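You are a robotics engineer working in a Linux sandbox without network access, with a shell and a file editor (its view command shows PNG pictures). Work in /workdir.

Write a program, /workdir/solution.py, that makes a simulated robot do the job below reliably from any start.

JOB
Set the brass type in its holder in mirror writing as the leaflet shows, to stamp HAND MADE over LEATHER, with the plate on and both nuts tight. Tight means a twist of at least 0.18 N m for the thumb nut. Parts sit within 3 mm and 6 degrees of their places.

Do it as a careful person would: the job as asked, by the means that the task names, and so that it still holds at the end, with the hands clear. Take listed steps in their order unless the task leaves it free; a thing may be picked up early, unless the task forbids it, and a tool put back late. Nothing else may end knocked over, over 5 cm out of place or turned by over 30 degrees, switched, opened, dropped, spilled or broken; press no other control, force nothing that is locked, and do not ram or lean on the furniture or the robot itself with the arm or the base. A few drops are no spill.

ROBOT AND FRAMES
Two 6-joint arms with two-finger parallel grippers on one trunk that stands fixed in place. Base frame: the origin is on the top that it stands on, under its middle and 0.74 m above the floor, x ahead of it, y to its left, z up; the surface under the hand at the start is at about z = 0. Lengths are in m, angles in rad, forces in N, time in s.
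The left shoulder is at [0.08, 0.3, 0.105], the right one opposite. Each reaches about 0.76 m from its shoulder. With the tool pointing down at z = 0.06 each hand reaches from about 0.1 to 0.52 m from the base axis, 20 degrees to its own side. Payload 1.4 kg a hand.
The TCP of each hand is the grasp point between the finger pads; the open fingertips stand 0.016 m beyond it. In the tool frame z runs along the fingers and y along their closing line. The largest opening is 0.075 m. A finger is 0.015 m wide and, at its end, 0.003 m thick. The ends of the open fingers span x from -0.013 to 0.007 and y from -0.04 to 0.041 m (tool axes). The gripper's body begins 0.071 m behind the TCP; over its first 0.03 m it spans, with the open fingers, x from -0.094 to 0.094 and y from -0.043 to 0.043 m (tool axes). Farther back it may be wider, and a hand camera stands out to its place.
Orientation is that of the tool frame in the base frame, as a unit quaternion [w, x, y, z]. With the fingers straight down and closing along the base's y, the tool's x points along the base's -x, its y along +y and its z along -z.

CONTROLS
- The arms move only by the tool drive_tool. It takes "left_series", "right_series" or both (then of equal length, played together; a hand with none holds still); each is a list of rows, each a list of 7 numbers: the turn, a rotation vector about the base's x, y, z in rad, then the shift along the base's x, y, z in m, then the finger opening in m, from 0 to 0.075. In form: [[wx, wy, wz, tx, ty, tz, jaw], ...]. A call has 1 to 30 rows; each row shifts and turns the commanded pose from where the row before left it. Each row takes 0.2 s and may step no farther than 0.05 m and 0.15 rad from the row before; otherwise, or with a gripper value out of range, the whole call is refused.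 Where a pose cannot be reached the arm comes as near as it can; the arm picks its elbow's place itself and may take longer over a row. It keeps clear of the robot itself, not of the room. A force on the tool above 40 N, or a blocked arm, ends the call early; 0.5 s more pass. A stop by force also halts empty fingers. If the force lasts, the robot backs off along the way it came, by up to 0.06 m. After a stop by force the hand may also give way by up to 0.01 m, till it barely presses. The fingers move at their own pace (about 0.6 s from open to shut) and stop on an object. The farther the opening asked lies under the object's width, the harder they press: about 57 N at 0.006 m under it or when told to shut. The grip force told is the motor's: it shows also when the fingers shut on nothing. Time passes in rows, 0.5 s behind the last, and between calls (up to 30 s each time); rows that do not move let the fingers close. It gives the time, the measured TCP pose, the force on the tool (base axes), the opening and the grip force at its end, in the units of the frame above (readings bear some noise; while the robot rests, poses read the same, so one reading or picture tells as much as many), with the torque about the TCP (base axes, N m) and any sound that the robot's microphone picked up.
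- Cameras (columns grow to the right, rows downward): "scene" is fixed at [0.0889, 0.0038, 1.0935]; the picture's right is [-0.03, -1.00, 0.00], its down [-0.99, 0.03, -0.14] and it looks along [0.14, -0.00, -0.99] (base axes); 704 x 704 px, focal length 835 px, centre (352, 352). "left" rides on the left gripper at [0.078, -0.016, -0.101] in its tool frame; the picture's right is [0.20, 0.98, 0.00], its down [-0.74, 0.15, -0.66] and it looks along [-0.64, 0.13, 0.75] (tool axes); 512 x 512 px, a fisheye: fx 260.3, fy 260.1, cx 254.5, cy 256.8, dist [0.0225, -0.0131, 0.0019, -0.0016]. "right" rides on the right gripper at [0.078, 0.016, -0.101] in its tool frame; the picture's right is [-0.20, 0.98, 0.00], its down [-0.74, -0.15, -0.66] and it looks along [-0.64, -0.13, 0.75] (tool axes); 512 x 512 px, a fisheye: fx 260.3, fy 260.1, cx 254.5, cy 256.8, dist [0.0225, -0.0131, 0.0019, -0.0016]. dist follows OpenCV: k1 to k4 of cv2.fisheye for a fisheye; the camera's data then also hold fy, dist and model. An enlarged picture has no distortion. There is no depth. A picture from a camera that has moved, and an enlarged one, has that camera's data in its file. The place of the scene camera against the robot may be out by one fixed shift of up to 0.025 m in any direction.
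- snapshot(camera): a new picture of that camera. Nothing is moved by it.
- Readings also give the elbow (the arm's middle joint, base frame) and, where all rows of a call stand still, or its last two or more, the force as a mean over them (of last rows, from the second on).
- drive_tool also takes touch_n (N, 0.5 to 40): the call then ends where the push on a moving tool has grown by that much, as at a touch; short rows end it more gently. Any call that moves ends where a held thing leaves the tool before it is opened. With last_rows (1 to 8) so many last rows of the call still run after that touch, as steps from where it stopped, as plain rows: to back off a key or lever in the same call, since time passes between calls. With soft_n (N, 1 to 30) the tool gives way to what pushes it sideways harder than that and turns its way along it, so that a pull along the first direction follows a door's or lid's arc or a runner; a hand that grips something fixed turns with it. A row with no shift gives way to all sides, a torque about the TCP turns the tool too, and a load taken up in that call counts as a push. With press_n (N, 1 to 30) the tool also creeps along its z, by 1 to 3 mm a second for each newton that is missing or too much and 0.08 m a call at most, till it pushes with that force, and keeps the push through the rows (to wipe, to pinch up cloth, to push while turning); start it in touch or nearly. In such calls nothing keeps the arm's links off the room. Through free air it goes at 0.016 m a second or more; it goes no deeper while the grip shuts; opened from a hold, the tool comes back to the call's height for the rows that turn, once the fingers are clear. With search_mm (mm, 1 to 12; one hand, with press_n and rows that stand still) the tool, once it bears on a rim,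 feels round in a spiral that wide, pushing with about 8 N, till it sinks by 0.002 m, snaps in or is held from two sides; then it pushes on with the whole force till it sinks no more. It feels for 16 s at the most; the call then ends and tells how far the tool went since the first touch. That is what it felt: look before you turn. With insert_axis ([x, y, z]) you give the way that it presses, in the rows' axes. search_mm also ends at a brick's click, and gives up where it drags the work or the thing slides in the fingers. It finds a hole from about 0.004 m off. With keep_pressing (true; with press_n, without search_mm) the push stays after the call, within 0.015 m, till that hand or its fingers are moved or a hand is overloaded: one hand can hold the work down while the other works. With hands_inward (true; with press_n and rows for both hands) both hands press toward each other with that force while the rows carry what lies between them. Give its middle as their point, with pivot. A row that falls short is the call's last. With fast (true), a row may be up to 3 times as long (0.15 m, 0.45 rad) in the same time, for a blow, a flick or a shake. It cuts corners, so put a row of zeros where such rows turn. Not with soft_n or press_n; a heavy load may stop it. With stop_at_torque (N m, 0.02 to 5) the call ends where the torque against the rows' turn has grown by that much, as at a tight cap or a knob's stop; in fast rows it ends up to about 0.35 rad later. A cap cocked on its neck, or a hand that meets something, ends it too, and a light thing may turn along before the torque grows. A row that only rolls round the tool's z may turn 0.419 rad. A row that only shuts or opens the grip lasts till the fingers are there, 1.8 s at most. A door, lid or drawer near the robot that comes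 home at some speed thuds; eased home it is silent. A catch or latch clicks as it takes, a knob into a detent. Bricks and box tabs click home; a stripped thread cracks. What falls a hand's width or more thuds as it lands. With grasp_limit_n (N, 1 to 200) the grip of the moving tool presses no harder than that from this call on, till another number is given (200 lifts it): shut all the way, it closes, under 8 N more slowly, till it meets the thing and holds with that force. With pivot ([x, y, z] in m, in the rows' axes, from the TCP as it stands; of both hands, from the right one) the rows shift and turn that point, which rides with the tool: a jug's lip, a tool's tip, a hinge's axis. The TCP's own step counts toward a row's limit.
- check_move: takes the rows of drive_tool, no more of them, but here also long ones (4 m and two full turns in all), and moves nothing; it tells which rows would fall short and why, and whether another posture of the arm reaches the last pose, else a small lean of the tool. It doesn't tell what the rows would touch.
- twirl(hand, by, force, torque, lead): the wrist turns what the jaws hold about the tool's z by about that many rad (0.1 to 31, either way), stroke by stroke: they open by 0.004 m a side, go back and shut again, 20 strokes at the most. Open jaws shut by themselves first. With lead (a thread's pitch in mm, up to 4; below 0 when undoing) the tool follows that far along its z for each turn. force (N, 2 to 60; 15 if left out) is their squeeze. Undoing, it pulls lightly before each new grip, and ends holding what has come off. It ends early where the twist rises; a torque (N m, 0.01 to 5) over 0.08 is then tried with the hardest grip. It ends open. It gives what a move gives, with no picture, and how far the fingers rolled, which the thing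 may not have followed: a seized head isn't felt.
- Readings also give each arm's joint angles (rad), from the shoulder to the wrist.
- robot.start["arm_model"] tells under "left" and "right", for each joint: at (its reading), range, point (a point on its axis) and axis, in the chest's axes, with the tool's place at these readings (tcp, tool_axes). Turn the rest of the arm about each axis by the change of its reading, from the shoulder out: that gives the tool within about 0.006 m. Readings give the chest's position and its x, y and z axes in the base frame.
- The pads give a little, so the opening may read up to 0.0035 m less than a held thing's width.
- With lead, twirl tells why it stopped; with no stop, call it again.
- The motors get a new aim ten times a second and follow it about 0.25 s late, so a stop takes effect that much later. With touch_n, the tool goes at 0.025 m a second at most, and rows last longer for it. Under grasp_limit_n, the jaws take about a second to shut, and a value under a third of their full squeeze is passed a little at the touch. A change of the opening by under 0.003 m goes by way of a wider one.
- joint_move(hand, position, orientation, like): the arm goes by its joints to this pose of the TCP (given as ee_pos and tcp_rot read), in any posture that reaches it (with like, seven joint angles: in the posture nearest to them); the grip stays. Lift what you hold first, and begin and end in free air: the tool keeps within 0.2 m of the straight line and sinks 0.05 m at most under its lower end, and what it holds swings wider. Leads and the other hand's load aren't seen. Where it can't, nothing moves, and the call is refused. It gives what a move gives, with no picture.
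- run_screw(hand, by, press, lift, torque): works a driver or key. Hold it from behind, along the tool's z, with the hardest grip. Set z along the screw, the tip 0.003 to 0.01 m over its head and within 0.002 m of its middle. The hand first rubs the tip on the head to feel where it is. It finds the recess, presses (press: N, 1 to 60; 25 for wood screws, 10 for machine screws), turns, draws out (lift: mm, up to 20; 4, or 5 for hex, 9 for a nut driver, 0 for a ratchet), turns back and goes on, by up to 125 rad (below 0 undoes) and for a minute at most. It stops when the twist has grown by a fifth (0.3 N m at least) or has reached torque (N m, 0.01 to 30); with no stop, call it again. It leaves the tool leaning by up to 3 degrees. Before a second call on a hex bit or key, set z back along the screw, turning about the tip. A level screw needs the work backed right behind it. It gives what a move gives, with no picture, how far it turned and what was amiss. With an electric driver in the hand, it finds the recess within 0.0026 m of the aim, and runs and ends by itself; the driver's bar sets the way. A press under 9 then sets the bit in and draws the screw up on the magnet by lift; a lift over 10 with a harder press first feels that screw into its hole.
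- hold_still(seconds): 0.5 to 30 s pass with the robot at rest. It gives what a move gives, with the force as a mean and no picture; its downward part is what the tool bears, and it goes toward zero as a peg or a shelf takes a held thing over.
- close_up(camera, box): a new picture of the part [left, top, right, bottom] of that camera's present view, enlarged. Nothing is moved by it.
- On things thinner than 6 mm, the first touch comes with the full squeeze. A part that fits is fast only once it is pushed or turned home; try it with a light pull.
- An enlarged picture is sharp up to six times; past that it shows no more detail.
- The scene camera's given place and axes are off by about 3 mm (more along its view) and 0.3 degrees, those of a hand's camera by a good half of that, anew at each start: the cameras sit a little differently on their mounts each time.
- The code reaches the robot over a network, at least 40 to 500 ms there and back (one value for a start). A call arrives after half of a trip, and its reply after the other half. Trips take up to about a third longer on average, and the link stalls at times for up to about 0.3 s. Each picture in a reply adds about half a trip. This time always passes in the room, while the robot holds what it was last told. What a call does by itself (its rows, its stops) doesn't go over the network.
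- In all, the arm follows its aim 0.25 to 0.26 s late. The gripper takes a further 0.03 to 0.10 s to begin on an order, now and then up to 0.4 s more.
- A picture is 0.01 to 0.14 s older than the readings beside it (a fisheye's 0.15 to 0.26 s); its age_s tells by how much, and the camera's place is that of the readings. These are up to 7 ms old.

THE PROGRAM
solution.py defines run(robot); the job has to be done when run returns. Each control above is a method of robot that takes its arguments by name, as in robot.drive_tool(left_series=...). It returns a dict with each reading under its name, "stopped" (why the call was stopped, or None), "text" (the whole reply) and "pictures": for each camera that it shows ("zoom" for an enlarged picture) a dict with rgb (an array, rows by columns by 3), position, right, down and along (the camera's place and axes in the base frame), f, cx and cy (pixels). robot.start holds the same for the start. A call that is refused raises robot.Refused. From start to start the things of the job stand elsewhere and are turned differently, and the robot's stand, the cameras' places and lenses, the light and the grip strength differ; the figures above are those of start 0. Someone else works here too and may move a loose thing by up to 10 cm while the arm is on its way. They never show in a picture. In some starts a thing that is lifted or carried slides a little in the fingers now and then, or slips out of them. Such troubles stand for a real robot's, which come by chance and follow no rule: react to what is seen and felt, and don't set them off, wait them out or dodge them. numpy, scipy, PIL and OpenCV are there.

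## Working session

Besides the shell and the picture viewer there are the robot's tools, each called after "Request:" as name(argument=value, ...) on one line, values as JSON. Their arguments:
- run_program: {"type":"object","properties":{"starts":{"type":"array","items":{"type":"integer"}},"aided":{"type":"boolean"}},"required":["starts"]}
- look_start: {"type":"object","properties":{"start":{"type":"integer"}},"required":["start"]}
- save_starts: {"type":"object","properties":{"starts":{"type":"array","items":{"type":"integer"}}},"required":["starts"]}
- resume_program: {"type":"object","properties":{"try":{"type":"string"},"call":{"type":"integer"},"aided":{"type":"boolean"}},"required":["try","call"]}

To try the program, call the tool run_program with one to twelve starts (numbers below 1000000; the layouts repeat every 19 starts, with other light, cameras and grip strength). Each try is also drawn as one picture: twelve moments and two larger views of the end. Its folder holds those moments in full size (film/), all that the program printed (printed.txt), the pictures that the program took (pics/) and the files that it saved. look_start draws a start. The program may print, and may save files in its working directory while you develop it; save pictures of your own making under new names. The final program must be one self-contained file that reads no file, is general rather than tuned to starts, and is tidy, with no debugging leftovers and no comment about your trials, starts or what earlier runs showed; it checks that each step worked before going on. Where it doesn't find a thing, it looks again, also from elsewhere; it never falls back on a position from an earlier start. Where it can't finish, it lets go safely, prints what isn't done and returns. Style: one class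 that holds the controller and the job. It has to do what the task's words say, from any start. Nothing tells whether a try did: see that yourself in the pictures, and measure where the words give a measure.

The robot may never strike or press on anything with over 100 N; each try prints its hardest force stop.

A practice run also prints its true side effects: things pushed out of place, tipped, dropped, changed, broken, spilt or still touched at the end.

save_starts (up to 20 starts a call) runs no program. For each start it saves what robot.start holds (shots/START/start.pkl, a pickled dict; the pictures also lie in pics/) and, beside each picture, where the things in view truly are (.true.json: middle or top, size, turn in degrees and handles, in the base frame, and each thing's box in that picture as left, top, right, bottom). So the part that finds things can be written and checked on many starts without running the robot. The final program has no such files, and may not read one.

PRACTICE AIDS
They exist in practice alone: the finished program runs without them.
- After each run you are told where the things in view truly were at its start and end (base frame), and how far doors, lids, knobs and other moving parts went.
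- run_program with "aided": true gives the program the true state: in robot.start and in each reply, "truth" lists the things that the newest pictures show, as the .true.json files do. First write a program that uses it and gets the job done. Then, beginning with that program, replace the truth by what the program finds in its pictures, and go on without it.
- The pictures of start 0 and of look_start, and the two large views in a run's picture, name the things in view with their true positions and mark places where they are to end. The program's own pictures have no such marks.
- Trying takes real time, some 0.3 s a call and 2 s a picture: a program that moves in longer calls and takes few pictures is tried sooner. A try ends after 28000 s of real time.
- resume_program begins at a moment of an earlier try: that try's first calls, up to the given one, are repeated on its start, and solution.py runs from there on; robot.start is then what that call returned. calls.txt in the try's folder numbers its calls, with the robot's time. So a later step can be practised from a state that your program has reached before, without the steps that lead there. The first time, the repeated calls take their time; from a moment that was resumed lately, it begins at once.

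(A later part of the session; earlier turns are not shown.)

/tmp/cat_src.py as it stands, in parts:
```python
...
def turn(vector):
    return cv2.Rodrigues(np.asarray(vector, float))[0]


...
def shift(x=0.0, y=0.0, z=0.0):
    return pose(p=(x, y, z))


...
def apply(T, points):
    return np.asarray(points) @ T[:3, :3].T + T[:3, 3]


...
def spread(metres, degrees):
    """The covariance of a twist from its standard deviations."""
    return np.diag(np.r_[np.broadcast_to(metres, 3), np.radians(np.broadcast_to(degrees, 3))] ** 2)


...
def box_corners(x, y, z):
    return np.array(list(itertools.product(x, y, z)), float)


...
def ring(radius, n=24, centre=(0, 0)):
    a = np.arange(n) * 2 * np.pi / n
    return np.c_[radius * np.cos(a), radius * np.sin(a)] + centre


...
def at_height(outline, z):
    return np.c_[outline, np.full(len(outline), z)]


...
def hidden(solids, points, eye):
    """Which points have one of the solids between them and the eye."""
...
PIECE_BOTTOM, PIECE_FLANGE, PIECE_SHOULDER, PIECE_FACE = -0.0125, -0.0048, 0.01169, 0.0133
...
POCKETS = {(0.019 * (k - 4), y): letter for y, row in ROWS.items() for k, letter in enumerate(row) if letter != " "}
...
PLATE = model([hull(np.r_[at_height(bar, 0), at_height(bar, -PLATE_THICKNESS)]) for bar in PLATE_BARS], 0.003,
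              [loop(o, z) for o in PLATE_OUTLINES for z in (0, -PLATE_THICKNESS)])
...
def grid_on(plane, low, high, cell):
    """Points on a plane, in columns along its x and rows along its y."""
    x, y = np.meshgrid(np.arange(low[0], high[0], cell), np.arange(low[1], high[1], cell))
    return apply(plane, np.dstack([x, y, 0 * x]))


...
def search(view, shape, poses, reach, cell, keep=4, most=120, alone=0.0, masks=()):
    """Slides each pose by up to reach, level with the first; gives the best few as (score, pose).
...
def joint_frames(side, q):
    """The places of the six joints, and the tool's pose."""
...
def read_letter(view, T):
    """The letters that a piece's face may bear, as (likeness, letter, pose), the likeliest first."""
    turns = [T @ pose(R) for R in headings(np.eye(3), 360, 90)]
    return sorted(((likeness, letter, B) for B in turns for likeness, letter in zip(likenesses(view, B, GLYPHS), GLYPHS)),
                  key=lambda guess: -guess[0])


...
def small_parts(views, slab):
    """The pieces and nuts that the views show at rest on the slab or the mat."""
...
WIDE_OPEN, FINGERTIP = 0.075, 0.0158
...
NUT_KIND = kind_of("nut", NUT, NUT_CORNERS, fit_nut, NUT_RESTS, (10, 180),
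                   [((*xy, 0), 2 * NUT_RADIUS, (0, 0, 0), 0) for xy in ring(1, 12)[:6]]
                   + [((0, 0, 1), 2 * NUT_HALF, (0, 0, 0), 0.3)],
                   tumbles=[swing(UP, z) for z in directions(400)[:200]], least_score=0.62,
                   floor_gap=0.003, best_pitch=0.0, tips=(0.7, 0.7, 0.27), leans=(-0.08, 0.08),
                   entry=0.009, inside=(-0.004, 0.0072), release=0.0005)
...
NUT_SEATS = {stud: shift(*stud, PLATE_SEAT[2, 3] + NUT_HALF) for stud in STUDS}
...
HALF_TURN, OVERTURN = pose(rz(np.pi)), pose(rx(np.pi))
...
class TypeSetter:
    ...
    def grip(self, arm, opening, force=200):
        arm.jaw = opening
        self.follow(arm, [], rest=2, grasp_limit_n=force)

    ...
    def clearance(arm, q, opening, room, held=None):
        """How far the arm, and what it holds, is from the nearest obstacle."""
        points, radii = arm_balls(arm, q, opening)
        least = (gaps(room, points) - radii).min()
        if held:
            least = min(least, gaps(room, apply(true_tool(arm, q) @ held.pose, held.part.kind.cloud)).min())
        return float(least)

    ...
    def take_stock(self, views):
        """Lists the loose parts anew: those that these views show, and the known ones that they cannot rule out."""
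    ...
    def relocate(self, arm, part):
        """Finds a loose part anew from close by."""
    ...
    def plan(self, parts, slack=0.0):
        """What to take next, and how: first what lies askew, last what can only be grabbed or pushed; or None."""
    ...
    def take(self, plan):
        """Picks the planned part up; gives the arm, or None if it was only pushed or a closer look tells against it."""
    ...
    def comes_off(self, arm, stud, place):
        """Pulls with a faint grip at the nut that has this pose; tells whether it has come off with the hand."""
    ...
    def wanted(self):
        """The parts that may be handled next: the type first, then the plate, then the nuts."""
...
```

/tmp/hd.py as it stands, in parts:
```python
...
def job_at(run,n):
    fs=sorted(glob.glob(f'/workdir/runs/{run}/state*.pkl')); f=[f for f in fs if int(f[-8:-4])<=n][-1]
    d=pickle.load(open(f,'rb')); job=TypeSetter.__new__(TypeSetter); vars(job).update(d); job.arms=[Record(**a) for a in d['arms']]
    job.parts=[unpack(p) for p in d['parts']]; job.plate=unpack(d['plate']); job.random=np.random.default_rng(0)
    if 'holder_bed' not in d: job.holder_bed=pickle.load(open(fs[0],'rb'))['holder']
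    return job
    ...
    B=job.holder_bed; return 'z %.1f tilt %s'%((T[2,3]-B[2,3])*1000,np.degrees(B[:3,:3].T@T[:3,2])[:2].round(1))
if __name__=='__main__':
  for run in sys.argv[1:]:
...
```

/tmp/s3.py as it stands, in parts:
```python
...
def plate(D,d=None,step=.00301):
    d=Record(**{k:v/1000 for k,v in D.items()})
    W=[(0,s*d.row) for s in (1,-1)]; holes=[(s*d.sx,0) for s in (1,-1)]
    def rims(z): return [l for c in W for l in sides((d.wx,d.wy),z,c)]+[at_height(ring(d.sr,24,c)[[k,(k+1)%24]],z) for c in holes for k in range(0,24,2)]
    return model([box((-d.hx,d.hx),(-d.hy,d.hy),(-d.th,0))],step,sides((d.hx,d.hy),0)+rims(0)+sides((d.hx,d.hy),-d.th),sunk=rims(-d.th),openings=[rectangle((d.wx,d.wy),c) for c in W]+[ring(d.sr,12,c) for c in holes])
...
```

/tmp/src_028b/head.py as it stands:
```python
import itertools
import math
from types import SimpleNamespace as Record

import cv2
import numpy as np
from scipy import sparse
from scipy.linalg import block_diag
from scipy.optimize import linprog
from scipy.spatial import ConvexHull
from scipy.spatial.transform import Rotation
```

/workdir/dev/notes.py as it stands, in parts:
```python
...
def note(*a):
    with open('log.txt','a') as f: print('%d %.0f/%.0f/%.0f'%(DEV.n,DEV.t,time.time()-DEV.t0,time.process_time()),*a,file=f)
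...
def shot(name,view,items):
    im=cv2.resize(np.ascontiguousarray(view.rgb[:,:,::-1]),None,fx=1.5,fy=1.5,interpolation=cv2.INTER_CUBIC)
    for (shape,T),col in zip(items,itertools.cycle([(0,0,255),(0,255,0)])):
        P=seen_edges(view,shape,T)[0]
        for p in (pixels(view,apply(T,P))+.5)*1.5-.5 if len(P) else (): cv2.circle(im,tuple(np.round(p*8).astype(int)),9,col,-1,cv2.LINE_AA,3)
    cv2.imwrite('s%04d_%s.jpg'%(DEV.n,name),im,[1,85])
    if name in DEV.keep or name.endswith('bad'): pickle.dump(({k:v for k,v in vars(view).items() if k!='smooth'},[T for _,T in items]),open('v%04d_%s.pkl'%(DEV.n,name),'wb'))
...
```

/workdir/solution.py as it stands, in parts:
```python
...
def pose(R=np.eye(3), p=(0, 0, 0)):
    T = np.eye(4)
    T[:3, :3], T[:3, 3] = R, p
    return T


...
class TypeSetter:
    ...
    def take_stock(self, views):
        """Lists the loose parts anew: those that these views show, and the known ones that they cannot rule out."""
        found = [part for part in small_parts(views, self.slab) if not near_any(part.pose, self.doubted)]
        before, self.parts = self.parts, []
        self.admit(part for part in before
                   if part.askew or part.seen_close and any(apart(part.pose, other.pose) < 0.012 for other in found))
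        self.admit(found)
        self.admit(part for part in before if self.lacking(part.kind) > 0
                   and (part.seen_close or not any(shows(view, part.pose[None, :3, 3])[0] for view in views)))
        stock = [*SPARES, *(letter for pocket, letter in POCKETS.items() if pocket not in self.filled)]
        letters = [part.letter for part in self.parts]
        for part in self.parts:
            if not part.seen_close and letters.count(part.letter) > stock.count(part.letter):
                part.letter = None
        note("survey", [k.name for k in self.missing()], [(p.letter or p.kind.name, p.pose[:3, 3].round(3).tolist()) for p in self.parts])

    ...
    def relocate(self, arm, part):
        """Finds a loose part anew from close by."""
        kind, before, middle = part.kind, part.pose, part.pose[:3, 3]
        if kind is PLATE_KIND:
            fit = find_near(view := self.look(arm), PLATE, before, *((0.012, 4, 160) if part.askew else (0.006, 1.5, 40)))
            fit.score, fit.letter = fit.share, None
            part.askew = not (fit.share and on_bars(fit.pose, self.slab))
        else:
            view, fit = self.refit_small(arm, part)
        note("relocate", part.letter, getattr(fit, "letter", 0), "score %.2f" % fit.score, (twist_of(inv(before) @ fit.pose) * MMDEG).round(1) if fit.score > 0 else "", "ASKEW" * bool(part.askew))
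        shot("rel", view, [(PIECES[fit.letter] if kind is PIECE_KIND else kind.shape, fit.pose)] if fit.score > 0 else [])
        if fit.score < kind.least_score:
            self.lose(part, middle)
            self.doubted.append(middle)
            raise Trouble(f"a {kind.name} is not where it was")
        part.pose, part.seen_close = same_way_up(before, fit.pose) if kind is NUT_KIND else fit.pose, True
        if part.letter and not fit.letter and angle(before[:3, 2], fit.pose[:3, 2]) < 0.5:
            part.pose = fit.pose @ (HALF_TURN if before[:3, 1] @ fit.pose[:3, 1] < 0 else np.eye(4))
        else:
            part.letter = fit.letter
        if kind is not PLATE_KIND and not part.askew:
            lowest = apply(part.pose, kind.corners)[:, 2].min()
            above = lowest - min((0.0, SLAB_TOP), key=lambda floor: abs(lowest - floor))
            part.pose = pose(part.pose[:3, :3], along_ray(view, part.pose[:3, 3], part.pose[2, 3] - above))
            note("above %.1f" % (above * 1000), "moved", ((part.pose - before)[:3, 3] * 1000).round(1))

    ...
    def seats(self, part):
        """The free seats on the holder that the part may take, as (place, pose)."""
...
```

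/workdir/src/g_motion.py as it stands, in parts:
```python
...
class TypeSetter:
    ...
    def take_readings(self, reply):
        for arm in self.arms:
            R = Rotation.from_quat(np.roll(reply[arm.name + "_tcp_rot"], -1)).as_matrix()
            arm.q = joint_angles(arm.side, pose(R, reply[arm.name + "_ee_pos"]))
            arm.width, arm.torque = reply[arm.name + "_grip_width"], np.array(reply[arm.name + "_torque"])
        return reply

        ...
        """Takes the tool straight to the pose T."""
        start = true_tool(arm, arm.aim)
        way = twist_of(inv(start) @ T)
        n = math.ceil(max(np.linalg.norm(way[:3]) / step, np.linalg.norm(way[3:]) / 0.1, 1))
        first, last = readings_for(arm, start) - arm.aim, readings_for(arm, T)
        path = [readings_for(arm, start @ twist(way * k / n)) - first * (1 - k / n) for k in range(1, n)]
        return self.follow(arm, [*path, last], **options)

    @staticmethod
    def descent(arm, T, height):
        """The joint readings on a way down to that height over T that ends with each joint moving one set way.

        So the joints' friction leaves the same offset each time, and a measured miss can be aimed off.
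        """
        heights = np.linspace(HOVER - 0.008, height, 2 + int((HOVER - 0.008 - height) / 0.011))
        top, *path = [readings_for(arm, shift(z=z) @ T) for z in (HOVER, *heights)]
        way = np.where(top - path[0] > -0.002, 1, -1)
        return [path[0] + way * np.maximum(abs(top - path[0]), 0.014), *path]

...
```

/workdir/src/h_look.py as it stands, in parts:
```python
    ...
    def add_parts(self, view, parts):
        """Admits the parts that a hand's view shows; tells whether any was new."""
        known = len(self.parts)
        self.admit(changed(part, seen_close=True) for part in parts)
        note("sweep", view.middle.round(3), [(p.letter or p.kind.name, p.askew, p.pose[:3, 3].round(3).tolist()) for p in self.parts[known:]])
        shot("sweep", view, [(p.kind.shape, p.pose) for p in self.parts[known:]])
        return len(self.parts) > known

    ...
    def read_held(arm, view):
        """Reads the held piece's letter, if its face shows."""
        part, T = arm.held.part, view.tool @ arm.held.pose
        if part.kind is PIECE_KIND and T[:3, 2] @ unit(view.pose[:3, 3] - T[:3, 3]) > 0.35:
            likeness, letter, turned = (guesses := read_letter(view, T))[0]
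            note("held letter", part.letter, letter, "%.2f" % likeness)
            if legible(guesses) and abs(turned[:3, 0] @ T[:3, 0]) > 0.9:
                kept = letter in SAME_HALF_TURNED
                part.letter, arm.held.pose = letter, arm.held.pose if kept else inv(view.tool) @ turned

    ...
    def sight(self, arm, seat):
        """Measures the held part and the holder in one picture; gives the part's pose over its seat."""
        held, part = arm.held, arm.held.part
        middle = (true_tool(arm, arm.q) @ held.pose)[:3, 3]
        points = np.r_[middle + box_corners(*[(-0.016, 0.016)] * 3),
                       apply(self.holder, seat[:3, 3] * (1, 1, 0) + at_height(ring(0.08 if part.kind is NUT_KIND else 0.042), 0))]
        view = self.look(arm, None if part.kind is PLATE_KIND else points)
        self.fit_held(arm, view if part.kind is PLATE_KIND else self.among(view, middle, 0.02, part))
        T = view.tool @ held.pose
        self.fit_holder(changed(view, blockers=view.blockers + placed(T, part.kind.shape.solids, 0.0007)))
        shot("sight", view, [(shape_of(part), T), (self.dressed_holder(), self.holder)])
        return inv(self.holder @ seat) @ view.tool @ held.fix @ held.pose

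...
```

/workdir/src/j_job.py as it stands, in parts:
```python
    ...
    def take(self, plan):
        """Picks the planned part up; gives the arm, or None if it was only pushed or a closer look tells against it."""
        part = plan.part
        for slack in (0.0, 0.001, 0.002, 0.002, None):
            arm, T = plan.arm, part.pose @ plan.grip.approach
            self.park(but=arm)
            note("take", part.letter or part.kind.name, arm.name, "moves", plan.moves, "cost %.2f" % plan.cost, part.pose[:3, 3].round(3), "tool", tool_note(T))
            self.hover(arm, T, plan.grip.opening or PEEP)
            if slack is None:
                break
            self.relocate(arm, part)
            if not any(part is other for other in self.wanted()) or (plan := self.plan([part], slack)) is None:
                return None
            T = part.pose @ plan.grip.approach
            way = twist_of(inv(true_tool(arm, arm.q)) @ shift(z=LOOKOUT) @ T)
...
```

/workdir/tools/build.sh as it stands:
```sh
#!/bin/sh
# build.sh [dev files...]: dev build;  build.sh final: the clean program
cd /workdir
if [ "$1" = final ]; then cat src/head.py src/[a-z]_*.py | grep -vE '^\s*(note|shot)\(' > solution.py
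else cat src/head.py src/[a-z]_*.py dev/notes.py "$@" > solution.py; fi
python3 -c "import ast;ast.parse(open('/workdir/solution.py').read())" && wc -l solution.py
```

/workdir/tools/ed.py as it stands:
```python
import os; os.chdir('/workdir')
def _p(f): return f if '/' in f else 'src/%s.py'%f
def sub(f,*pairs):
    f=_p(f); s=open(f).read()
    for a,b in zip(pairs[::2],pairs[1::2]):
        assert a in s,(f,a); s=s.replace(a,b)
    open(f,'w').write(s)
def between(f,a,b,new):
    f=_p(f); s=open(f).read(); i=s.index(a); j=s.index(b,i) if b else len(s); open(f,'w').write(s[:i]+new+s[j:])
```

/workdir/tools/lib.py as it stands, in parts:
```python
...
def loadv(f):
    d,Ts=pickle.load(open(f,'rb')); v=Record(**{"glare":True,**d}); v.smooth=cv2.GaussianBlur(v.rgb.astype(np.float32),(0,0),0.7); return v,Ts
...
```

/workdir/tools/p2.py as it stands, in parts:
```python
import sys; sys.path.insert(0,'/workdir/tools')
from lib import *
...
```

```bash
cd /workdir && for s in 314 315 316 321 322; do echo == $s; grep -vE " (same|travel|held near|above|width|cal |held letter|check |corners|empty|askew|holder votes)" runs/036_start$s/log.txt | grep -B5 TROUBLE | grep -vE "^--" | sed -E 's#^([0-9]+) [0-9/]+#\1#; s/ +/ /g' | cut -c1-110 | awk '{a[NR]=$0} END{for(i=1;i<=NR;i++) if(a[i]~/TROUBLE/ && a[i]!~/slipped/){for(j=i-4;j<=i;j++)print a[j]; print ""}}'; done | head -130
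```

```text
== 314
333 held share 0.84 n 219 [ 0.04 0.7 0.28 0.05 -0.3 0.01] y 0.70
333 seat (-0.056999999999999995, 0.017) pitch 13 side 0 head 90
336 holder share 0.74 289 [-0.57 -0.2 1.4 -0.51 0.76 -0.09]
337 over [-0.4 -1. 20.2] (1, -1)
337 TROUBLE something lies on a pocket

501 seated N True share 0.96 [-0.4 -0.23 -0.01 -0.32 0.23 0.1 ] 0.93 N 0.94
503 take piece left moves 2 cost 3.29 [0.389 0.24 0.008] tool pitch 44 side 0 head 134
506 tipped -1.00 0 rest 0.24 3
506 relocate None None score 0.24 [ -0. 2.3 -5.3 -177.3 -0.7 1.4] 
506 TROUBLE a piece is not where it was

524 sweep [0.389 0.262 0.008] [('piece', False, [0.387, 0.241, 0.008])]
524 take piece left moves 2 cost 4.29 [0.387 0.241 0.008] tool pitch 37 side -0 head 133
526 tipped -1.00 0 rest 0.45 27
526 relocate None None score 0.45 [-1.7 0.1 -0.7 0.2 0.1 0. ] 
526 TROUBLE a piece is not where it was

621 seated * True share 0.97 [-0.05 0.12 -0. 0.3 0.29 0.93] 0.98 * 0.98
622 take piece right moves 3 cost 4.40 [ 0.183 -0.068 0.008] tool pitch 0 side 0 head 154
625 relocate None None score 0.93 [-1.3 -0.3 -0.1 0.4 -1. 0.2] 
626 take piece right moves 2 cost 4.56 [ 0.184 -0.069 0.008] tool pitch -24 side 0 head -26
626 TROUBLE there is no free way for the hand

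== 315
238 eased [-0.7 2.1 8.4]
241 holder share 0.87 203 [ 0.47 0.8 0.04 0.07 -0.07 -0.23]
242 over [ 0.8 -2.4 14.3] (1, -1)
243 eased [ 5.9 -3. 8.4]
245 TROUBLE a piece does not go into its pocket

290 seated * True share 0.99 [ 1.03 0.34 0.01 -0.07 -0.66 -0.05] 0.94 * 0.94
293 take * left moves 1 cost 1.04 [0.368 0.298 0.012] tool pitch 29 side 0 head 146
296 tipped -1.00 0 rest -0.30 0
296 relocate * 0 score -1.00 ASKEW
296 TROUBLE a piece is not where it was

== 316
100 seated H True share 0.97 [-0.86 -0.23 0. -0.03 0.41 -0.18] 0.93 H 0.94
100 take E right moves 1 cost 0.39 [0.255 0.092 0.024] tool pitch 21 side 0 head -66
102 tipped -1.00 0 rest -0.30 0
102 relocate E 0 score -1.00 ASKEW
102 TROUBLE a piece is not where it was

439 relocate T T score 1.11 [ 0. -3.9 -1.7 -0.6 -1.5 -0.6] 
440 home in [-0.4 0.8 3.3 -0.1 0.2 0.3]
441 home in [ 2.2 1. 2.6 -0.3 0.4 -0.2]
442 down off [-2.5 -1.4 -4.1 0.2 -0.6 0.1]
442 TROUBLE the fingers did not get round a piece

== 321
120 seated A True share 0.99 [ 0.89 -0.3 -0.01 -0.34 -0.67 0.39] 0.99 A 0.99
120 take H right moves 1 cost 0.54 [ 0.201 -0.148 0.012] tool pitch 14 side 0 head -45
122 tipped -1.00 0 rest -0.30 0
122 relocate H 0 score -1.00 ASKEW
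122 TROUBLE a piece is not where it was

328 holder share 0.91 178 [0.39 0.38 0.04 0.16 0.09 0.11]
329 over [-1.2 -1. 11.3] (-1, 1)
330 eased [ 3.8 -2.5 3. ]
332 holder share 0.00 0 
332 TROUBLE the holder is not where it was

362 tipped 0.75 26 rest 0.71 0
362 relocate A None score 0.75 [ 5.2 -1.1 2.7 -105.3 91.2 -50.7] ASKEW
363 down off [ 0.1 0.2 -0.6 0.1 -0.2 0.2]
366 stage 0 [ 0.418 -0.3 0.024] tip 96 pitch 14 side -0 head 180
369 TROUBLE something is in the way where a part was to stand

396 seated * True share 0.97 [-0.07 -0.14 -0. 0.01 -0.58 -0.14] 0.98 * 0.98
396 take piece right moves 0 cost 0.87 [ 0.33 -0.16 0.043] tool pitch 14 side -0 head -90
398 tipped -1.00 0 rest 0.74 0
398 relocate None 0 score -1.00 ASKEW
398 TROUBLE a piece is not where it was

449 take piece left moves 0 cost 1.33 [ 0.327 -0.15 0.05 ] tool pitch 29 side -0 head 88
453 tipped 0.81 31 rest 1.02 0
453 relocate None None score 0.81 [-6.1 -0.3 1.6 26.3 31.9 81.7] ASKEW
454 down off [-0. -1.4 1.7 -0. -0. 0.2]
456 TROUBLE the grip missed a piece

608 eased [11. -2.2 6.8]
611 holder share 0.51 189 [ 3.96 2.28 -0.25 0.71 0.06 0.02]
612 over [-1.4 1. 16. ] (-1, -1)
613 eased [-4.2 2.9 10.3]
615 TROUBLE a piece does not go into its pocket

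644 sweep [ 0.314 -0.157 0.033] []
644 take N right moves 0 cost 1.39 [ 0.334 -0.136 0.035] tool pitch 0 side -0 head -90
646 tipped -1.00 0 rest -0.30 0
646 relocate N 0 score -1.00 ASKEW
646 TROUBLE a piece is not where it was

== 322
225 held share 0.88 n 207 [-1. 0.4 1.61 0.02 0.07 -0.08] y -0.40
225 seat (0.056999999999999995, 0.017) pitch 21 side 0 head -90
228 holder share 0.75 342 [ 1.11 -0.14 -0.51 -0.09 -0.12 -0.23]
229 over [ 1.5 0.1 20.1] (-1, -1)
229 TROUBLE something lies on a pocket

554 relocate None None score 0.75 [ 1.6 0.2 1.2 0.5 0.2 -4. ] 
555 home in [ 0.9 0.4 -9.1 -0.2 0.4 0.2]
556 home in [ 2. -0.2 -8.4 -0.6 0.5 -0.1]
557 down off [ 1.2 -0.1 -7.9 -0.4 0.5 -0.1]
557 TROUBLE the fingers did not get round a nut

576 relocate None None score 0.71 [-0.5 0.8 -0.5 -0.3 -0.4 1.7] 
577 home in [ 1.2 0.9 -8.6 0.1 0.6 0.2]
578 home in [ 2.9 -0.1 -8.6 -0.6 0.8 -0.2]
579 down off [ 2. 0.2 -7.8 -0.3 0.5 -0.2]
579 TROUBLE the fingers did not get round a nut
```

```bash
cd /workdir && grep -hE " firm " runs/036_*/log.txt | sed -E 's#^([0-9]+) [0-9/]+##; s/ +/ /g' | awk '{n=NF; printf "%s n=%d ... %s %s %s %s\n",$2,n-2,$(n-3),$(n-2),$(n-1),$n}'; python3 - <<'E'
import glob,re
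for f in sorted(glob.glob('/workdir/runs/036_*/log.txt')):
    h=[float(m[1]) for l in open(f) if (m:=re.search(r'nut share \S+ \[\s*\S+\s+\S+\s+(\S+)',l))]
    print(f[-11:-8],h)
E
```

```text
True n=14 ... 0.28 0.35 0.47 0.48]
True n=11 ... 0.37 0.33 0.4 0.47]
True n=30 ... 0.25 0.49 0.7 ]
True n=18 ... 0.37 0.43 0.37 0.47]
True n=19 ... 0.15 0.26 0.23 0.34]
True n=29 ... 0.21 0.3 0.53 0.61]
True n=11 ... 0.3 0.35 0.4 0.48]
True n=12 ... 0.34 0.35 0.4 0.37]
True n=12 ... 0.42 0.34 0.43 0.58]
True n=17 ... 0.29 0.3 0.5 0.37]
True n=14 ... 0.41 0.41 0.5 ]
True n=12 ... 0.36 0.39 0.37 0.49]
True n=29 ... 0.21 0.23 0.51 0.64]
True n=18 ... 0.2 0.2 0.18 0.35]
True n=15 ... 0.36 0.37 0.44 0.45]
True n=15 ... 0.38 0.4 0.32 0.29]
True n=19 ... 0.42 0.42 0.36 0.46]
False n=24 ... 0. -0.05 -0.02 0.03]
True n=13 ... 0.32 0.35 0.41 0.48]
True n=11 ... 0.29 0.34 0.37 0.35]
True n=12 ... 0.3 0.4 0.34 0.52]
True n=11 ... 0.34 0.4 0.44 0.52]
True n=13 ... 0.34 0.36 0.41 0.47]
305 []
308 [5.79, 2.5, 0.93, -0.58, -0.31, 4.38, 1.74, -0.05, -1.54, -0.81]
310 [4.76, 2.67, 0.38, -0.64, -1.88, 3.4, 1.53, -0.6, -1.62, -2.34]
311 [5.71, 3.47, 0.94, -0.18, 0.23, 5.27, 2.95, 0.96, 0.53, -0.51]
312 [4.92, 3.07, 0.41, -0.64, -0.29, 4.55, 2.8, -0.16, -0.36, -1.06]
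313 [4.72, 2.65, 0.03, -0.84, -1.26, 5.32, 2.5, 0.54, -0.72, 0.06]
314 [4.08, 0.37, -2.03, -2.54, -1.78, 4.6, 2.34, 0.13, -1.06, -1.83]
315 [4.92, 2.57, -0.08, -0.58, -0.6, 7.35, 3.49, 0.66, -0.29, -0.91]
316 [3.82, 3.14, 1.0, -0.31, -0.4, 3.8, 1.53, -0.58, -1.42, -1.33]
317 [5.87, 2.74, 0.95, 0.19, -0.67, -1.43, -1.15, -0.73, -1.29, -1.38, -0.7, 4.26, 1.8, 1.06, -0.97, -1.69]
321 [4.69, 2.36, 0.13, -0.87, -0.89, 3.45, 0.7, -1.36, -1.94, -1.69]
322 [5.57, 3.0, 0.83, 0.44, 0.29, 4.74, 2.92, 1.43, 0.34, -0.86]
```

```bash
cd /workdir && python3 - <<'E'
import sys; sys.path.insert(0,'/workdir/tools')
from ed import *
sub('h_look','''            if not part.seen_close and letters.count(part.letter) > stock.count(part.letter):
''','''            if letters.count(part.letter) > stock.count(part.letter):
''','''        else:
            part.letter = fit.letter
''','''        else:
            part.letter = fit.letter
        if part.letter and part.pose[2, 2] < 0.9 and not self.seats(part):      # seen at a slant, a letter may mislead
            part.letter = None
''')
E
sh tools/build.sh final; python3 tools/lint.py; for n in $(python3 - <<'E'
for i,l in enumerate(open('/workdir/solution.py')):
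    if len(l)>125: print(i+1)
E
); do sed -n "${n}p" solution.py; done; grep -n "add_parts\|moves=\|def rows_for\|rows_for(\|def fit_held" src/*.py; cat src/head.py; grep -n "#" solution.py | grep -v "# ---" | cut -c1-170
```

```text
2636 solution.py
undefined set()
unused ['__init__']
unused local rows_for {'self'}
unused local add_parts {'view'}
unused local fit_held {'self'}
unused local read_held {'likeness'}
stored, never read set()
fields never read {None, 'moves', 'rgb'}
long [(272, 131), (745, 133), (1754, 135), (1880, 132), (2572, 134)] 49 2637
classes ['Trouble', 'TypeSetter']
                                      drawn=sides((0.00729, 0.00729), PIECE_SHOULDER) + [loop(o, PIECE_FACE) for o in outlines]),
                                lambda p: (abs(p[:, 2] - PIECE_FLANGE) < 0.0005) & (abs(p[:, 1]) < 0.007) & (abs(p[:, 0]) > 0.007))
    masked, on_face = (hidden(solids, grid_on(shift(z=z), view.low, view.high, cell), view.pose[:3, 3]) for solids in (masks, faces))
                              for other, same, B in guesses[:4] if same == letter and other > likeness - 0.05), letter=letter)
            poses = [resting(kind.corners, R, along_ray(view, spot, floor - (kind.corners @ R[2]).min()), floor) for R in turns]
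    middles = [m for m in (eye + np.outer((HEIGHTS - eye[2]) / (spot[2] - eye[2]), spot - eye)) if in_view(view, pixels(view, m))]
                     tumbles=[swing(UP, z) @ R for z in directions(180) for R in headings(np.eye(3), 180, 15)], least_score=0.55,
                   (0.5, 4, 3, 0, 0.15), (0.5, 3, 2, 0, 0.07), (0, 2, 0, 0, 0), (0, 0, -2, 0, 0)]) * (1e-3, 1e-3, 1e-3, 1, 1)
                          cost=100 * (np.maximum(wide_berth - np.r_[free, own], 0) ** 2).sum() + 0.2 * rise + 0.001 * len(path))
        return solids + [s for stud in self.nuts_on for s in placed(NUT_SEATS[stud], [cylinder(NUT_RADIUS, (-0.005, 0.01))])]
        return solids + [s for part in loose for s in placed(part.pose, PLATE.solids if part is self.plate else [part.kind.box])]
        decoys = outlines_of([part for part in self.parts if part is not without], 0.002) + placed(self.leaflet, LEAFLET.solids)
        lines = [apply(PIECE_SEATS[pocket], loop(o, PIECE_FACE)) for pocket in self.filled for o in OUTLINES[POCKETS[pocket]]]
            earlier = changed(view_of(self.robot.start["pictures"]["scene"]), pose=whole.pose)      # the arms hid other things
        if not self.find_holder(masked[0], masked[1:]) and not any(self.find_holder(view, [view]) for view in self.overviews()):
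            view.blockers += placed(self.holder, HOLDER.solids[:1] + self.mounted(), 0.001) + outlines_of(loose_plate, 0.001)
            marks.append(Record(shape=PLATE, pose=self.plate.pose, cov=spread((0.0015, 0.0015, 0.0007), 0.25), spots=(0, -0.08, 0.08)))
                fit = max(fit, part_at(view, part.kind, tipped.pose[:3, 3], self.slab, 0.004, FROM_HAND), key=lambda fit: fit.score)
        fit = best_of(refine([near], shape, B, doubt, 0.0008, T) for _, B in [(0, T), *search(near, shape, [T], 0.004, cell, 1)])
                       apply(self.holder, seat[:3, 3] * (1, 1, 0) + at_height(ring(0.08 if part.kind is NUT_KIND else 0.042), 0))]
        return all(self.clearance(arm, q, opening, room) > 0 for opening in np.linspace(grip.width - 0.009, grip.opening, 4)[:-1])
        parts = sorted(parts, key=lambda part: min(apart(part.pose, true_tool(arm, arm.q)) + arm.parked for arm in self.arms))
        things = [s for s in self.solids(part) + placed(self.slab, BARS) if distance([s], foot - 0.008 * UP * bool(floor)) > 0]
                best = Record(cost=cost, stage=stage, pose=T, seat=None, tool=T @ inv(held.pose)) if cost < best.cost else best
            for free, run in itertools.groupby(poses, lambda T: self.strain(arm, self.holder @ T, NUT_OPENING, room) < np.inf
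            q = readings_for(arm, self.holder @ eased(seat, corner, 0, 0, 0.007, *EASING[:, 3:].max(0)) @ inv(arm.held.pose))
        """Loosens the grip on a piece in the mouth of its pocket; tells whether it has sunk home, or else grips it again."""
                if self.comes_off(arm, stud, self.holder @ NUT_SEATS[stud] @ shift(z=height) @ (OVERTURN if down else np.eye(4))):
            return read + [part for part in pieces if not part.letter and (part.askew or len(read) < len(POCKETS) - len(self.filled))]
src/g_motion.py:46:    def rows_for(self, arm, path, rest=1):
src/g_motion.py:58:        rows, arm.parked = self.rows_for(arm, path, rest), False
src/g_motion.py:153:        rows = self.rows_for(changed(arm, aim=arm.q), [path[k] for k in steps], rest=0)
src/g_motion.py:217:        self.take_readings(self.robot.drive_tool(**{arm.name + "_series": self.rows_for(arm, path, count - len(path))
src/h_look.py:282:                self.add_parts(view, small_parts([self.among(view, cells[k], 0.1)], self.slab))
src/h_look.py:303:    def add_parts(self, view, parts):
src/h_look.py:316:            if not self.add_parts(view, strays) or self.lacking(kind) <= 0:
src/h_look.py:388:    def fit_held(self, arm, view):
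src/i_plan.py:105:                    best = Record(cost=cost + task.costs[key], part=task.part, arm=arm, grip=grip, moves=moves)
src/i_plan.py:140:                            best = Record(cost=cost, part=part, arm=arm, grip=grip, moves=0)
src/i_plan.py:171:                        best = Record(cost=cost, part=part, arm=arm, grip=grip, moves=0)
import itertools
import math
import re
from types import SimpleNamespace as Record

import cv2
import numpy as np
from scipy import sparse
from scipy.linalg import block_diag
from scipy.optimize import linprog
from scipy.spatial import ConvexHull
from scipy.spatial.transform import Rotation


18:DOWN = np.diag([-1.0, 1.0, -1.0])       # the tool with its fingers straight down
243:# The raised letters as seen from above, as outlines in tenths of a millimetre.
264:# A piece of type: the origin is in its middle, z points to its face and y to the letter's head.
275:# The holder: the origin is in the middle of its top, x runs along it and y toward the row with the gap.
276:SPARES = "BFK"      # the leaflet says that these are left over
291:MIDDLE_POCKET = model([], 0.001, sides(POCKET_HALF, 0, (0, -0.017))[::2])      # the row opposite has its gap here
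293:# The plate: the origin is in the middle of its top.
302:# A thumb nut: the origin is in its middle.
311:# The slab that the work lies on: the origin is in the middle of its top, x runs along it.
314:BARS = [box((x - 0.004, x + 0.004), (0.035, 0.115), (0, 0.011)) for x in (-0.1, 0.1)]     # the plate starts on these
317:# The leaflet's board: the origin is in the middle of its foot, x runs along the foot and y points behind it.
325:# The ways in which the small parts can lie at rest.
404:    exact = (abs(outward[:, 0]) > 0.9) | ~bulge.any(1)      # beside a face seen edge-on, metal mirrors what is behind
562:# Joint angles are zero with the upper arm upright, the forearm level and the fingers down.
571:# How far the true arm may be from its readings: joint zeros, sag, its base, its camera's mount.
664:AT_REST = ((0.003, 0.003, 0.001), (0.8, 0.8, 6))     # the doubt (m, degrees) about a part on a known floor
667:HEIGHTS = np.arange(0.008, 0.062, 0.0075)       # at which the middle of a part that lies askew is looked for
805:    faces = refine([view], NUT_FACES, fit.pose, spread(0.0003, 0.5), 0)        # glare drowns the outer rim
1075:PAD = np.array([0.0, 0.0, 0.0115])      # the middle of what the fingertips pinch, in the tool's frame
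1076:FRICTION = np.array([0.002, 0.003, 0.002, 0.003, 0.003, 0.003])     # how far each joint trails its command
1077:HOVER = 0.045                           # from how high the hand comes down on a place
1078:LOOKOUT = 0.033                         # at what height it stops on the way, to look
1079:GAP = 0.011                             # how much wider than a part the fingers open
1080:RUN_UP = 0.006                          # how far behind a part they come down to push it
1081:PEEP = 0.03                             # how far they open to let the camera see past them
1082:PITCHES = np.radians([-29, -24, -13, 0, 7, 14, 21, 29, 37, 44, 51])         # above zero the camera's side is lowered
1084:# One finger, shut; the rest of the hand as balls (x, y, z, radius).
1096:# What the robot keeps apart, as balls: the hand with its camera's lead, and the shoulder with the upper arm.
1099:ROOMY = 0.045       # with that much elbow room there is no need to ask the robot
1203:    if kind is NUT_KIND and stage.rest == 1:        # on edge, any part of its rim may be down
1228:# Heights over a part's seat: at entry it first meets the holder, it is pushed toward release, and within inside it is on.
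1229:# Tipped by up to tips (upright about its x or y, or lying), it falls back. The hand seats it at a pitch within leans.
1254:# A piece is eased into its pocket by one corner. Each step: how far toward that corner along x and y and
1255:# how high over the seat (mm), and how far it leans that way along x and y (rad).
1276:# The seats on the holder.
1282:FIRM, ENOUGH = 0.42, 0.29       # the twist to tighten to, and the one that will do if the work turns along first
1284:BAR_TO_RIM = 0.037      # how wide the plate is with one finger in a window
1286:PATIENCE = 30       # so many steps in a row may bring the job no further
1309:        self.holder_bed = None      # the holder's pose as it rests on the slab and the mat
1311:        self.parts = []             # the loose pieces and nuts
1312:        self.doubted = []           # the places where a part was not found from close by
1313:        self.lost = []              # the places near which a part has been lost since the last search
1314:        self.likely = None          # how likely a missing part is at each place of the table
1315:        self.holder_sure = False    # whether the holder was found when it was last looked for
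1316:        self.type_checked = True    # whether the holder has been looked over since its type may have been upset
1317:        self.filled = set()         # the pockets that hold their piece
1319:        self.nuts_on = {}           # for each stud with a nut, whether that is tight
1320:        self.shunned = []           # the arms and postures with which a step has failed
1321:        self.barred = []            # those that the robot does not allow, with their elbow room
1322:        self.unrest = 0.0           # grows while the job comes no further, so that plans vary
1611:            earlier = changed(view_of(self.robot.start["pictures"]["scene"]), pose=whole.pose)      # the arms hid other things
1904:        if part.letter and part.pose[2, 2] < 0.9 and not self.seats(part):      # seen at a slant, a letter may mislead
```

```bash
cd /workdir && python3 - <<'E'
import sys; sys.path.insert(0,'/workdir/tools')
from ed import *
sub('i_plan','arm=arm, grip=grip, moves=moves)','arm=arm, grip=grip)',
 '''                            best = Record(cost=cost, part=part, arm=arm, grip=grip, moves=0)
            if best''','''                            best = Record(cost=cost, part=part, arm=arm, grip=grip)
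            if best''','best = Record(cost=cost, part=part, arm=arm, grip=grip, moves=0)','best = Record(cost=cost, part=part, arm=arm, grip=grip)',
 '''        return all(self.clearance(arm, q, opening, room) > 0 for opening in np.linspace(grip.width - 0.009, grip.opening, 4)[:-1])
''','''        openings = np.linspace(grip.width - 0.009, grip.opening, 4)[:-1]
        return all(self.clearance(arm, q, opening, room) > 0 for opening in openings)
''')
sub('j_job','"moves", plan.moves, ','"nudge" if not plan.grip.opening else "grab" if plan.grip.blind else "grip", ',
 '''            return read + [part for part in pieces if not part.letter and (part.askew or len(read) < len(POCKETS) - len(self.filled))]
''','''            too_few = len(read) < len(POCKETS) - len(self.filled)
            return read + [part for part in pieces if not part.letter and (part.askew or too_few)]
''','''                if self.comes_off(arm, stud, self.holder @ NUT_SEATS[stud] @ shift(z=height) @ (OVERTURN if down else np.eye(4))):
''','''                place = self.holder @ NUT_SEATS[stud] @ shift(z=height) @ (OVERTURN if down else np.eye(4))
                if self.comes_off(arm, stud, place):
''')
sub('g_motion','''    def rows_for(self, arm, path, rest=1):
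''','''    @staticmethod
    def rows_for(arm, path, rest=1):
''')
sub('h_look','''    def fit_held(self, arm, view):
''','''    @staticmethod
    def fit_held(arm, view):
''','self.add_parts(view, small_parts(','self.add_parts(small_parts(','self.add_parts(view, strays)','self.add_parts(strays)',
'def add_parts(self, view, parts):','def add_parts(self, parts):',
'''        note("sweep", view.middle.round(3), [(p''','''        note("sweep", [(p''','''        shot("sweep", view, [(p.kind.shape, p.pose) for p in self.parts[known:]])
''','',
'likeness, letter, turned = (guesses := read_letter(view, T))[0]','_, letter, turned = (guesses := read_letter(view, T))[0]','part.letter, letter, "%.2f" % likeness)','part.letter, letter)',
'''            marks.append(Record(shape=PLATE, pose=self.plate.pose, cov=spread((0.0015, 0.0015, 0.0007), 0.25), spots=(0, -0.08, 0.08)))
''','''            marks.append(Record(shape=PLATE, pose=self.plate.pose, spots=(0, -0.08, 0.08),
                                cov=spread((0.0015, 0.0015, 0.0007), 0.25)))
''','''        points = np.r_[middle + box_corners(*[(-0.016, 0.016)] * 3),
                       apply(self.holder, seat[:3, 3] * (1, 1, 0) + at_height(ring(0.08 if part.kind is NUT_KIND else 0.042), 0))]
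''','''        surroundings = seat[:3, 3] * (1, 1, 0) + at_height(ring(0.08 if part.kind is NUT_KIND else 0.042), 0)
        points = np.r_[middle + box_corners(*[(-0.016, 0.016)] * 3), apply(self.holder, surroundings)]
''')
sub('e_find','''    masked, on_face = (hidden(solids, grid_on(shift(z=z), view.low, view.high, cell), view.pose[:3, 3]) for solids in (masks, faces))
''','''    masked, on_face = (hidden(solids, grid_on(shift(z=z), view.low, view.high, cell), view.pose[:3, 3])
                       for solids in (masks, faces))
''')
sub('b_parts','''(abs(p[:, 2] - PIECE_FLANGE) < 0.0005) & (abs(p[:, 1]) < 0.007) & (abs(p[:, 0]) > 0.007))''','''(abs(p[:, 2] - PIECE_FLANGE) < 0.0005) & (abs(p[:, 1]) < 0.007)
                                & (abs(p[:, 0]) > 0.007))''')
E
sh tools/build.sh final; python3 tools/lint.py
cat > /tmp/g1.py <<'E'
exec(open('/tmp/hd.py').read().split("if __name__")[0])
VERB[0]=1
job=job_at('035_start210',199); job.unrest=0
class Fake:
    Refused=KeyError
    def __init__(s): s.T={a.name:joint_frames(a.side,a.q)[1] for a in job.arms}; s.w={a.name:a.width for a in job.arms}
    def reply(s):
        r={'stopped':None,'text':''}
        for n,T in s.T.items(): r.update({n+'_tcp_rot':np.roll(Rotation.from_matrix(T[:3,:3]).as_quat(),1),n+'_ee_pos':T[:3,3],n+'_grip_width':s.w[n],n+'_torque':[0,0,0]})
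        return r
    def drive_tool(s,**k):
        for n in s.T:
            for r in k.get(n+'_series',[]):
                assert np.linalg.norm(r[:3])<=.15 and np.linalg.norm(r[3:6])<=.05 and 0<=r[6]<=.075
                s.T[n]=pose(turn(np.array(r[:3]))@s.T[n][:3,:3],s.T[n][:3,3]+r[3:6]); s.w[n]=r[6]
            if n+'_series' in k: print('  drive',n,len(k[n+'_series']),apply(s.T[n],(0,0,FINGERTIP)).round(3),s.w[n],{a:b for a,b in k.items() if 'series' not in a})
        return s.reply()
    def check_move(s,**k): return {'text':''}
for a in job.arms: a.lead=np.zeros(6)
job.robot=Fake()
def rel(arm,part): part.seen_close=True; print('  relocate',part.pose[:3,3].round(3))
job.relocate=rel
parts=[p for p in job.wanted() if p.pose[1,3]>0.3]; print([(p.kind.name,p.pose[:3,3],p.seen_close) for p in job.wanted()])
t=time.time(); plan=job.plan(parts); print('plan %.1fs'%(time.time()-t),plan.cost,plan.grip.opening)
print(job.take(plan)); t=time.time(); plan=job.plan(parts); print('plan %.1fs'%(time.time()-t),plan.cost,plan.grip.opening,plan.grip.blind)
# the slanted letter
job=job_at('036_start305',568); print([(p.letter,p.kind.name) for p in job.parts],job.wanted())
job.take_stock([]); print([(p.letter,p.kind.name) for p in job.parts],len(job.wanted()))
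v,Ts=loadv('/workdir/runs/036_start305/v0426_rel.pkl'); job.look=lambda arm,pts=None:v; part=job.wanted()[0]; job.relocate(job.arms[0],part); print(part.letter,len(job.wanted()),job.plan(job.wanted()).cost)
E
python3 /tmp/g1.py 2>&1 | cut -c1-200 | tail -50
```

```text
2644 solution.py
undefined set()
unused ['__init__']
stored, never read set()
fields never read {None, 'rgb'}
long [(1884, 132)] 42 2645
classes ['Trouble', 'TypeSetter']
[('piece', array([ 0.23  , -0.1989,  0.0244]), False), ('piece', array([ 0.2208, -0.2318,  0.0242]), False), ('piece', array([0.2717, 0.219 , 0.0247]), False), ('piece', array([0.2088, 0.1882, 0.0246]
check left 20 None
plan 0.1s 0.9140382179695543 0.0269
travel right 50 least 0.026 5
check right 50 None
  drive right 30 [ 0.383 -0.481  0.112] 0.075 {}
  drive right 21 [-0.027 -0.666  0.105] 0.075 {}
take M left grip cost 0.91 [0.323 0.432 0.012] tool pitch 14 side 0 head -121
travel left 15 least 0.035 5
check left 15 None
  drive left 18 [0.317 0.447 0.047] 0.0269 {}
  relocate [0.323 0.432 0.012]
check left 20 None
  drive left 7 [0.316 0.448 0.015] 0.0269 {}
down off [ 0.2  0.1 -0.  -0.   0.  -0. ]
  drive left 2 [0.316 0.448 0.015] 0.0 {'grasp_limit_n': 200}
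width 0.0 of 15.9
  drive left 2 [0.316 0.448 0.015] 0.0269 {'grasp_limit_n': 200}
Traceback (most recent call last):
  File "/tmp/g1.py", line 25, in <module>
    print(job.take(plan)); t=time.time(); plan=job.plan(parts); print('plan %.1fs'%(time.time()-t),plan.cost,plan.grip.opening,plan.grip.blind)
          ~~~~~~~~^^^^^^
  File "/tmp/cat_src.py", line 2375, in take
    raise Trouble(f"the grip missed a {part.kind.name}")
Trouble: the grip missed a piece
```

```bash
cd /workdir && sed -i "s/^parts=\[p for p in job.wanted() if p.pose\[1,3\]>0.3\].*/parts=[p for p in job.parts if p.kind is NUT_KIND and p.pose[1,3]>0.3]; job.wanted=lambda:parts; print(parts[0].pose[:3,3],parts[0].seen_close)/" /tmp/g1.py && python3 /tmp/g1.py 2>&1 | cut -c1-200 | tail -50; grep -n "" runs/035_start210/calls.txt | sed -n '198,201p' | cut -c1-100; grep -E "^(19[0-9]|20[0-9]) " runs/035_start210/log.txt | cut -c1-130; ls runs/035_start210/state*; cat dev/hard.py
```

```text
[0.1835 0.3298 0.0052] True
check left 20 None
plan 19.9s 3.3227856890462224 0.0
travel right 50 least 0.026 5
check right 50 None
  drive right 30 [ 0.383 -0.481  0.112] 0.075 {}
  drive right 21 [-0.027 -0.666  0.105] 0.075 {}
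take nut left nudge cost 3.32 [0.183 0.33  0.005] tool pitch -0 side 32 head -100
travel left 20 least 0.015 5
check left 20 None
  drive left 23 [0.172 0.309 0.027] 0.03 {}
  relocate [0.183 0.33  0.005]
check left 20 None
  drive left 7 [ 0.172  0.309 -0.005] 0.0 {}
down off [ 0.1  0.2  0.1 -0.   0.  -0. ]
  drive left 15 [ 0.172  0.371 -0.005] 0.0 {'touch_n': 15}
nudged [ 0.     0.056 -0.   ] [0.001 0.058 0.   ]
  drive left 3 [ 0.171  0.362 -0.004] 0.0 {}
  drive left 4 [0.172 0.363 0.029] 0.0 {}
  drive left 2 [0.172 0.363 0.029] 0.03 {'grasp_limit_n': 200}
  relocate [0.184 0.382 0.005]
None
check left 20 None
plan 0.1s 3.0609048678127215 0.0365 False
[(None, 'nut'), ('*', 'piece'), ('B', 'piece'), ('F', 'piece'), ('K', 'piece'), (None, 'nut')] []
survey [] [('nut', [0.052, -0.138, 0.005]), ('piece', [0.158, 0.093, 0.01]), ('B', [0.293, -0.277, 0.024]), ('F', [0.293, -0.181, 0.024]), ('K', [0.352, 0.237, 0.024]), ('nut', [0.179, 0.334, 0.005])]
[(None, 'nut'), (None, 'piece'), ('B', 'piece'), ('F', 'piece'), ('K', 'piece'), (None, 'nut')] 1
relocate None * score 1.00 [-0.4 -3.2 -1.8  0.  -0.  -0. ] 
above -3.2 moved [ 0. -0. -0.]
Traceback (most recent call last):
  File "/tmp/g1.py", line 29, in <module>
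    v,Ts=loadv('/workdir/runs/036_start305/v0426_rel.pkl'); job.look=lambda arm,pts=None:v; part=job.wanted()[0]; job.relocate(job.arms[0],part); print(part.letter,len(job.wanted()),job.plan(job.wante
                                                                                                                                                                                      ~~~~~~~~^^^^^^^^^^
  File "/tmp/cat_src.py", line 2274, in plan
    if self.allowed(plan.arm, plan.part.pose @ plan.grip.approach, plan.grip.opening):
       ~~~~~~~~~~~~^^^^^^^^^^^^^^^^^^^^^^^^^^^^^^^^^^^^^^^^^^^^^^^^^^^^^^^^^^^^^^^^^^
  File "/tmp/cat_src.py", line 1460, in allowed
    if self.held_back(changed(arm, jaw=opening), path) < len(path) - 4:
       ~~~~~~~~~~~~~~^^^^^^^^^^^^^^^^^^^^^^^^^^^^^^^^^
  File "/tmp/cat_src.py", line 1447, in held_back
    listed = re.search(r"fall short: row ([\d, ]+)", self.robot.check_move(**{arm.name + "_series": rows})["text"])
                                                     ^^^^^^^^^^
AttributeError: 'TypeSetter' object has no attribute 'robot'
198:198 567.8 s drive_tool
199:199 572.9 s drive_tool
200:200 573.5 s check_move
201:201 579.0 s drive_tool
191 506/874/63 holder share 0.86 445 [-0.56 -0.03 -0.75 -0.51  0.06 -0.06]
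191 506/874/63 nut share 0.85 [ 0.21 -0.36 -1.04  1.11 -0.23  0.02]
191 506/891/80 travel right 26 least 0.026 5
192 506/902/80 check right 26 None
194 531/909/81 relocate None None score 0.87 [-0.2  1.   1.6  0.6  0.3  0.7] 
194 531/909/81 above 1.3 moved [0.5 2.  0.4]
195 531/944/101 check left 20 19, 20 
196 531/956/108 check left 20 11, 12, 13, 14, 15 
196 531/956/108 travel right 50 least 0.026 5
197 531/957/108 check right 50 None
199 573/966/108 take nut left moves 0 cost 4.82 [0.183 0.33  0.005] tool pitch -0 side 32 head -100
199 573/967/108 travel left 20 least 0.015 5
200 573/967/108 check left 20 None
202 579/973/109 relocate None None score 0.83 [-3.6  2.3  1.8  0.2  0.  -0.9] 
202 579/973/109 above 1.8 moved [-4.5  4.1  0. ]
203 579/990/118 check left 20 18, 19, 20 
204 579/1046/155 check left 20 18, 19, 20 
205 579/1076/174 check left 20 None
205 579/1076/174 take nut left moves 0 cost 3.93 [0.179 0.334 0.005] tool pitch 14 side -17 head 162
205 579/1076/174 travel left 31 least 0.020 5
206 579/1077/174 check left 31 None
209 650/1085/174 relocate None None score 0.78 [ 5.7 -6.4  1.  -0.4 -0.3  1.3] 
209 650/1085/174 above 1.0 moved [ 6.5 -6.8 -0.1]
runs/035_start210/state0049.pkl
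runs/035_start210/state0069.pkl
runs/035_start210/state0087.pkl
runs/035_start210/state0108.pkl
runs/035_start210/state0191.pkl
runs/035_start210/state0194.pkl
DEV.keep={'held','rel','nut','plate','sweep','loosened'}
PATIENCE=12
_wanted=TypeSetter.wanted; DEV.mode=None
def near_base(s,p): return distance(s.stands(),np.r_[p.pose[:2,3],0.01])
def probe(s):
    arm=s.arms[1]
    for r in (0.04,0.05,0.06,0.075):
        c=[]
        for head,side,pitch in itertools.product(range(0,360,20),(-55,-45,-30,0,30,45,55),(-29,-10,10,30)):
            R=rz(np.radians(head))@rx(np.radians(side))@DOWN@ry(-np.radians(pitch)); T=pose(R,np.array([0.06+r,-0.3,0.005])-R@(0,0,FINGERTIP))
            q=joint_angles(arm.side,T)
            if leeway(q)>0.07 and (apply(T,PALM[:,:3])[:,2]-PALM[:,3]).min()>0.002:
                places,tool=joint_frames(arm.side,q); hand=apply(tool,WHOLE_HAND[:,:3]); up=apply(pose(rz(q[0])@ry(q[1]),places[1]),UPPER_ARM[:,:3])
                c.append((min((np.linalg.norm(hand[:,None]-up,axis=2)-UPPER_ARM[:,3]).min(1)-WHOLE_HAND[:,3]),head,side,pitch,q))
        c.sort(key=lambda x:-x[0])
        for own,head,side,pitch,q in c[:12:2]:
            out=s.raised(arm,q,0.03,0.1); path=[*np.linspace(arm.q,out,12),*np.linspace(out,q,12)[1:]]
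            rows=s.rows_for(changed(arm,aim=arm.q,jaw=0.0),path,rest=0); t=s.robot.check_move(right_series=rows)['text']
            note('probe',r,head,side,pitch,'%.3f'%own,q.round(2),t.replace('\n',' ')[:260])
def wanted(s):
    if DEV.mode is None and s.parts:
        DEV.mode='cramped' if any(p.kind is PIECE_KIND and near_base(s,p)<0.03 for p in s.parts) else 'nuts'
        note('MODE',DEV.mode)
        if DEV.mode=='cramped': probe(s)
        else: PIECE_KIND.inside=(-0.006,-0.0055)
    if DEV.mode=='cramped':
        for p in s.parts:
            if p.kind is PIECE_KIND and near_base(s,p)<0.06: p.hard=True
        return [p for p in s.parts if getattr(p,'hard',0)]
    if len(s.filled)<1: return [p for p in _wanted(s) if p.letter in('M','T','L','R')]
    return [p for p in s.parts if p.kind is NUT_KIND] if s.plate_on else [s.plate]*bool(s.plate)
TypeSetter.wanted=wanted
TypeSetter.undone=lambda s:['x']*(sum(s.nuts_on.values())<2 and not (DEV.mode=='cramped' and not wanted(s)))
TypeSetter.proofread=lambda s:None
TypeSetter.missing=lambda s:[NUT_KIND]*(s.lacking(NUT_KIND)>0)
_att=TypeSetter.attempt
def attempt(s,*a):
    if time.time()-DEV.t0>1150: raise RuntimeError('wall clock')
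    return _att(s,*a)
TypeSetter.attempt=attempt
```

```bash
cd /workdir && sh tools/build.sh final && python3 tools/lint.py && grep -nE "note\(|shot\(|DEV|MMDEG|open\(|pickle" solution.py; rm -rf /tmp/src_037 && cp -r src /tmp/src_037 && cp solution.py /tmp/solution_037.py && python3 -c "import solution"
```

```text
2644 solution.py
undefined set()
unused ['__init__']
stored, never read set()
fields never read {None, 'rgb'}
long [(1884, 132)] 42 2645
classes ['Trouble', 'TypeSetter']
1556:            return view_of(self.robot.snapshot(camera=name)["pictures"][name])
```

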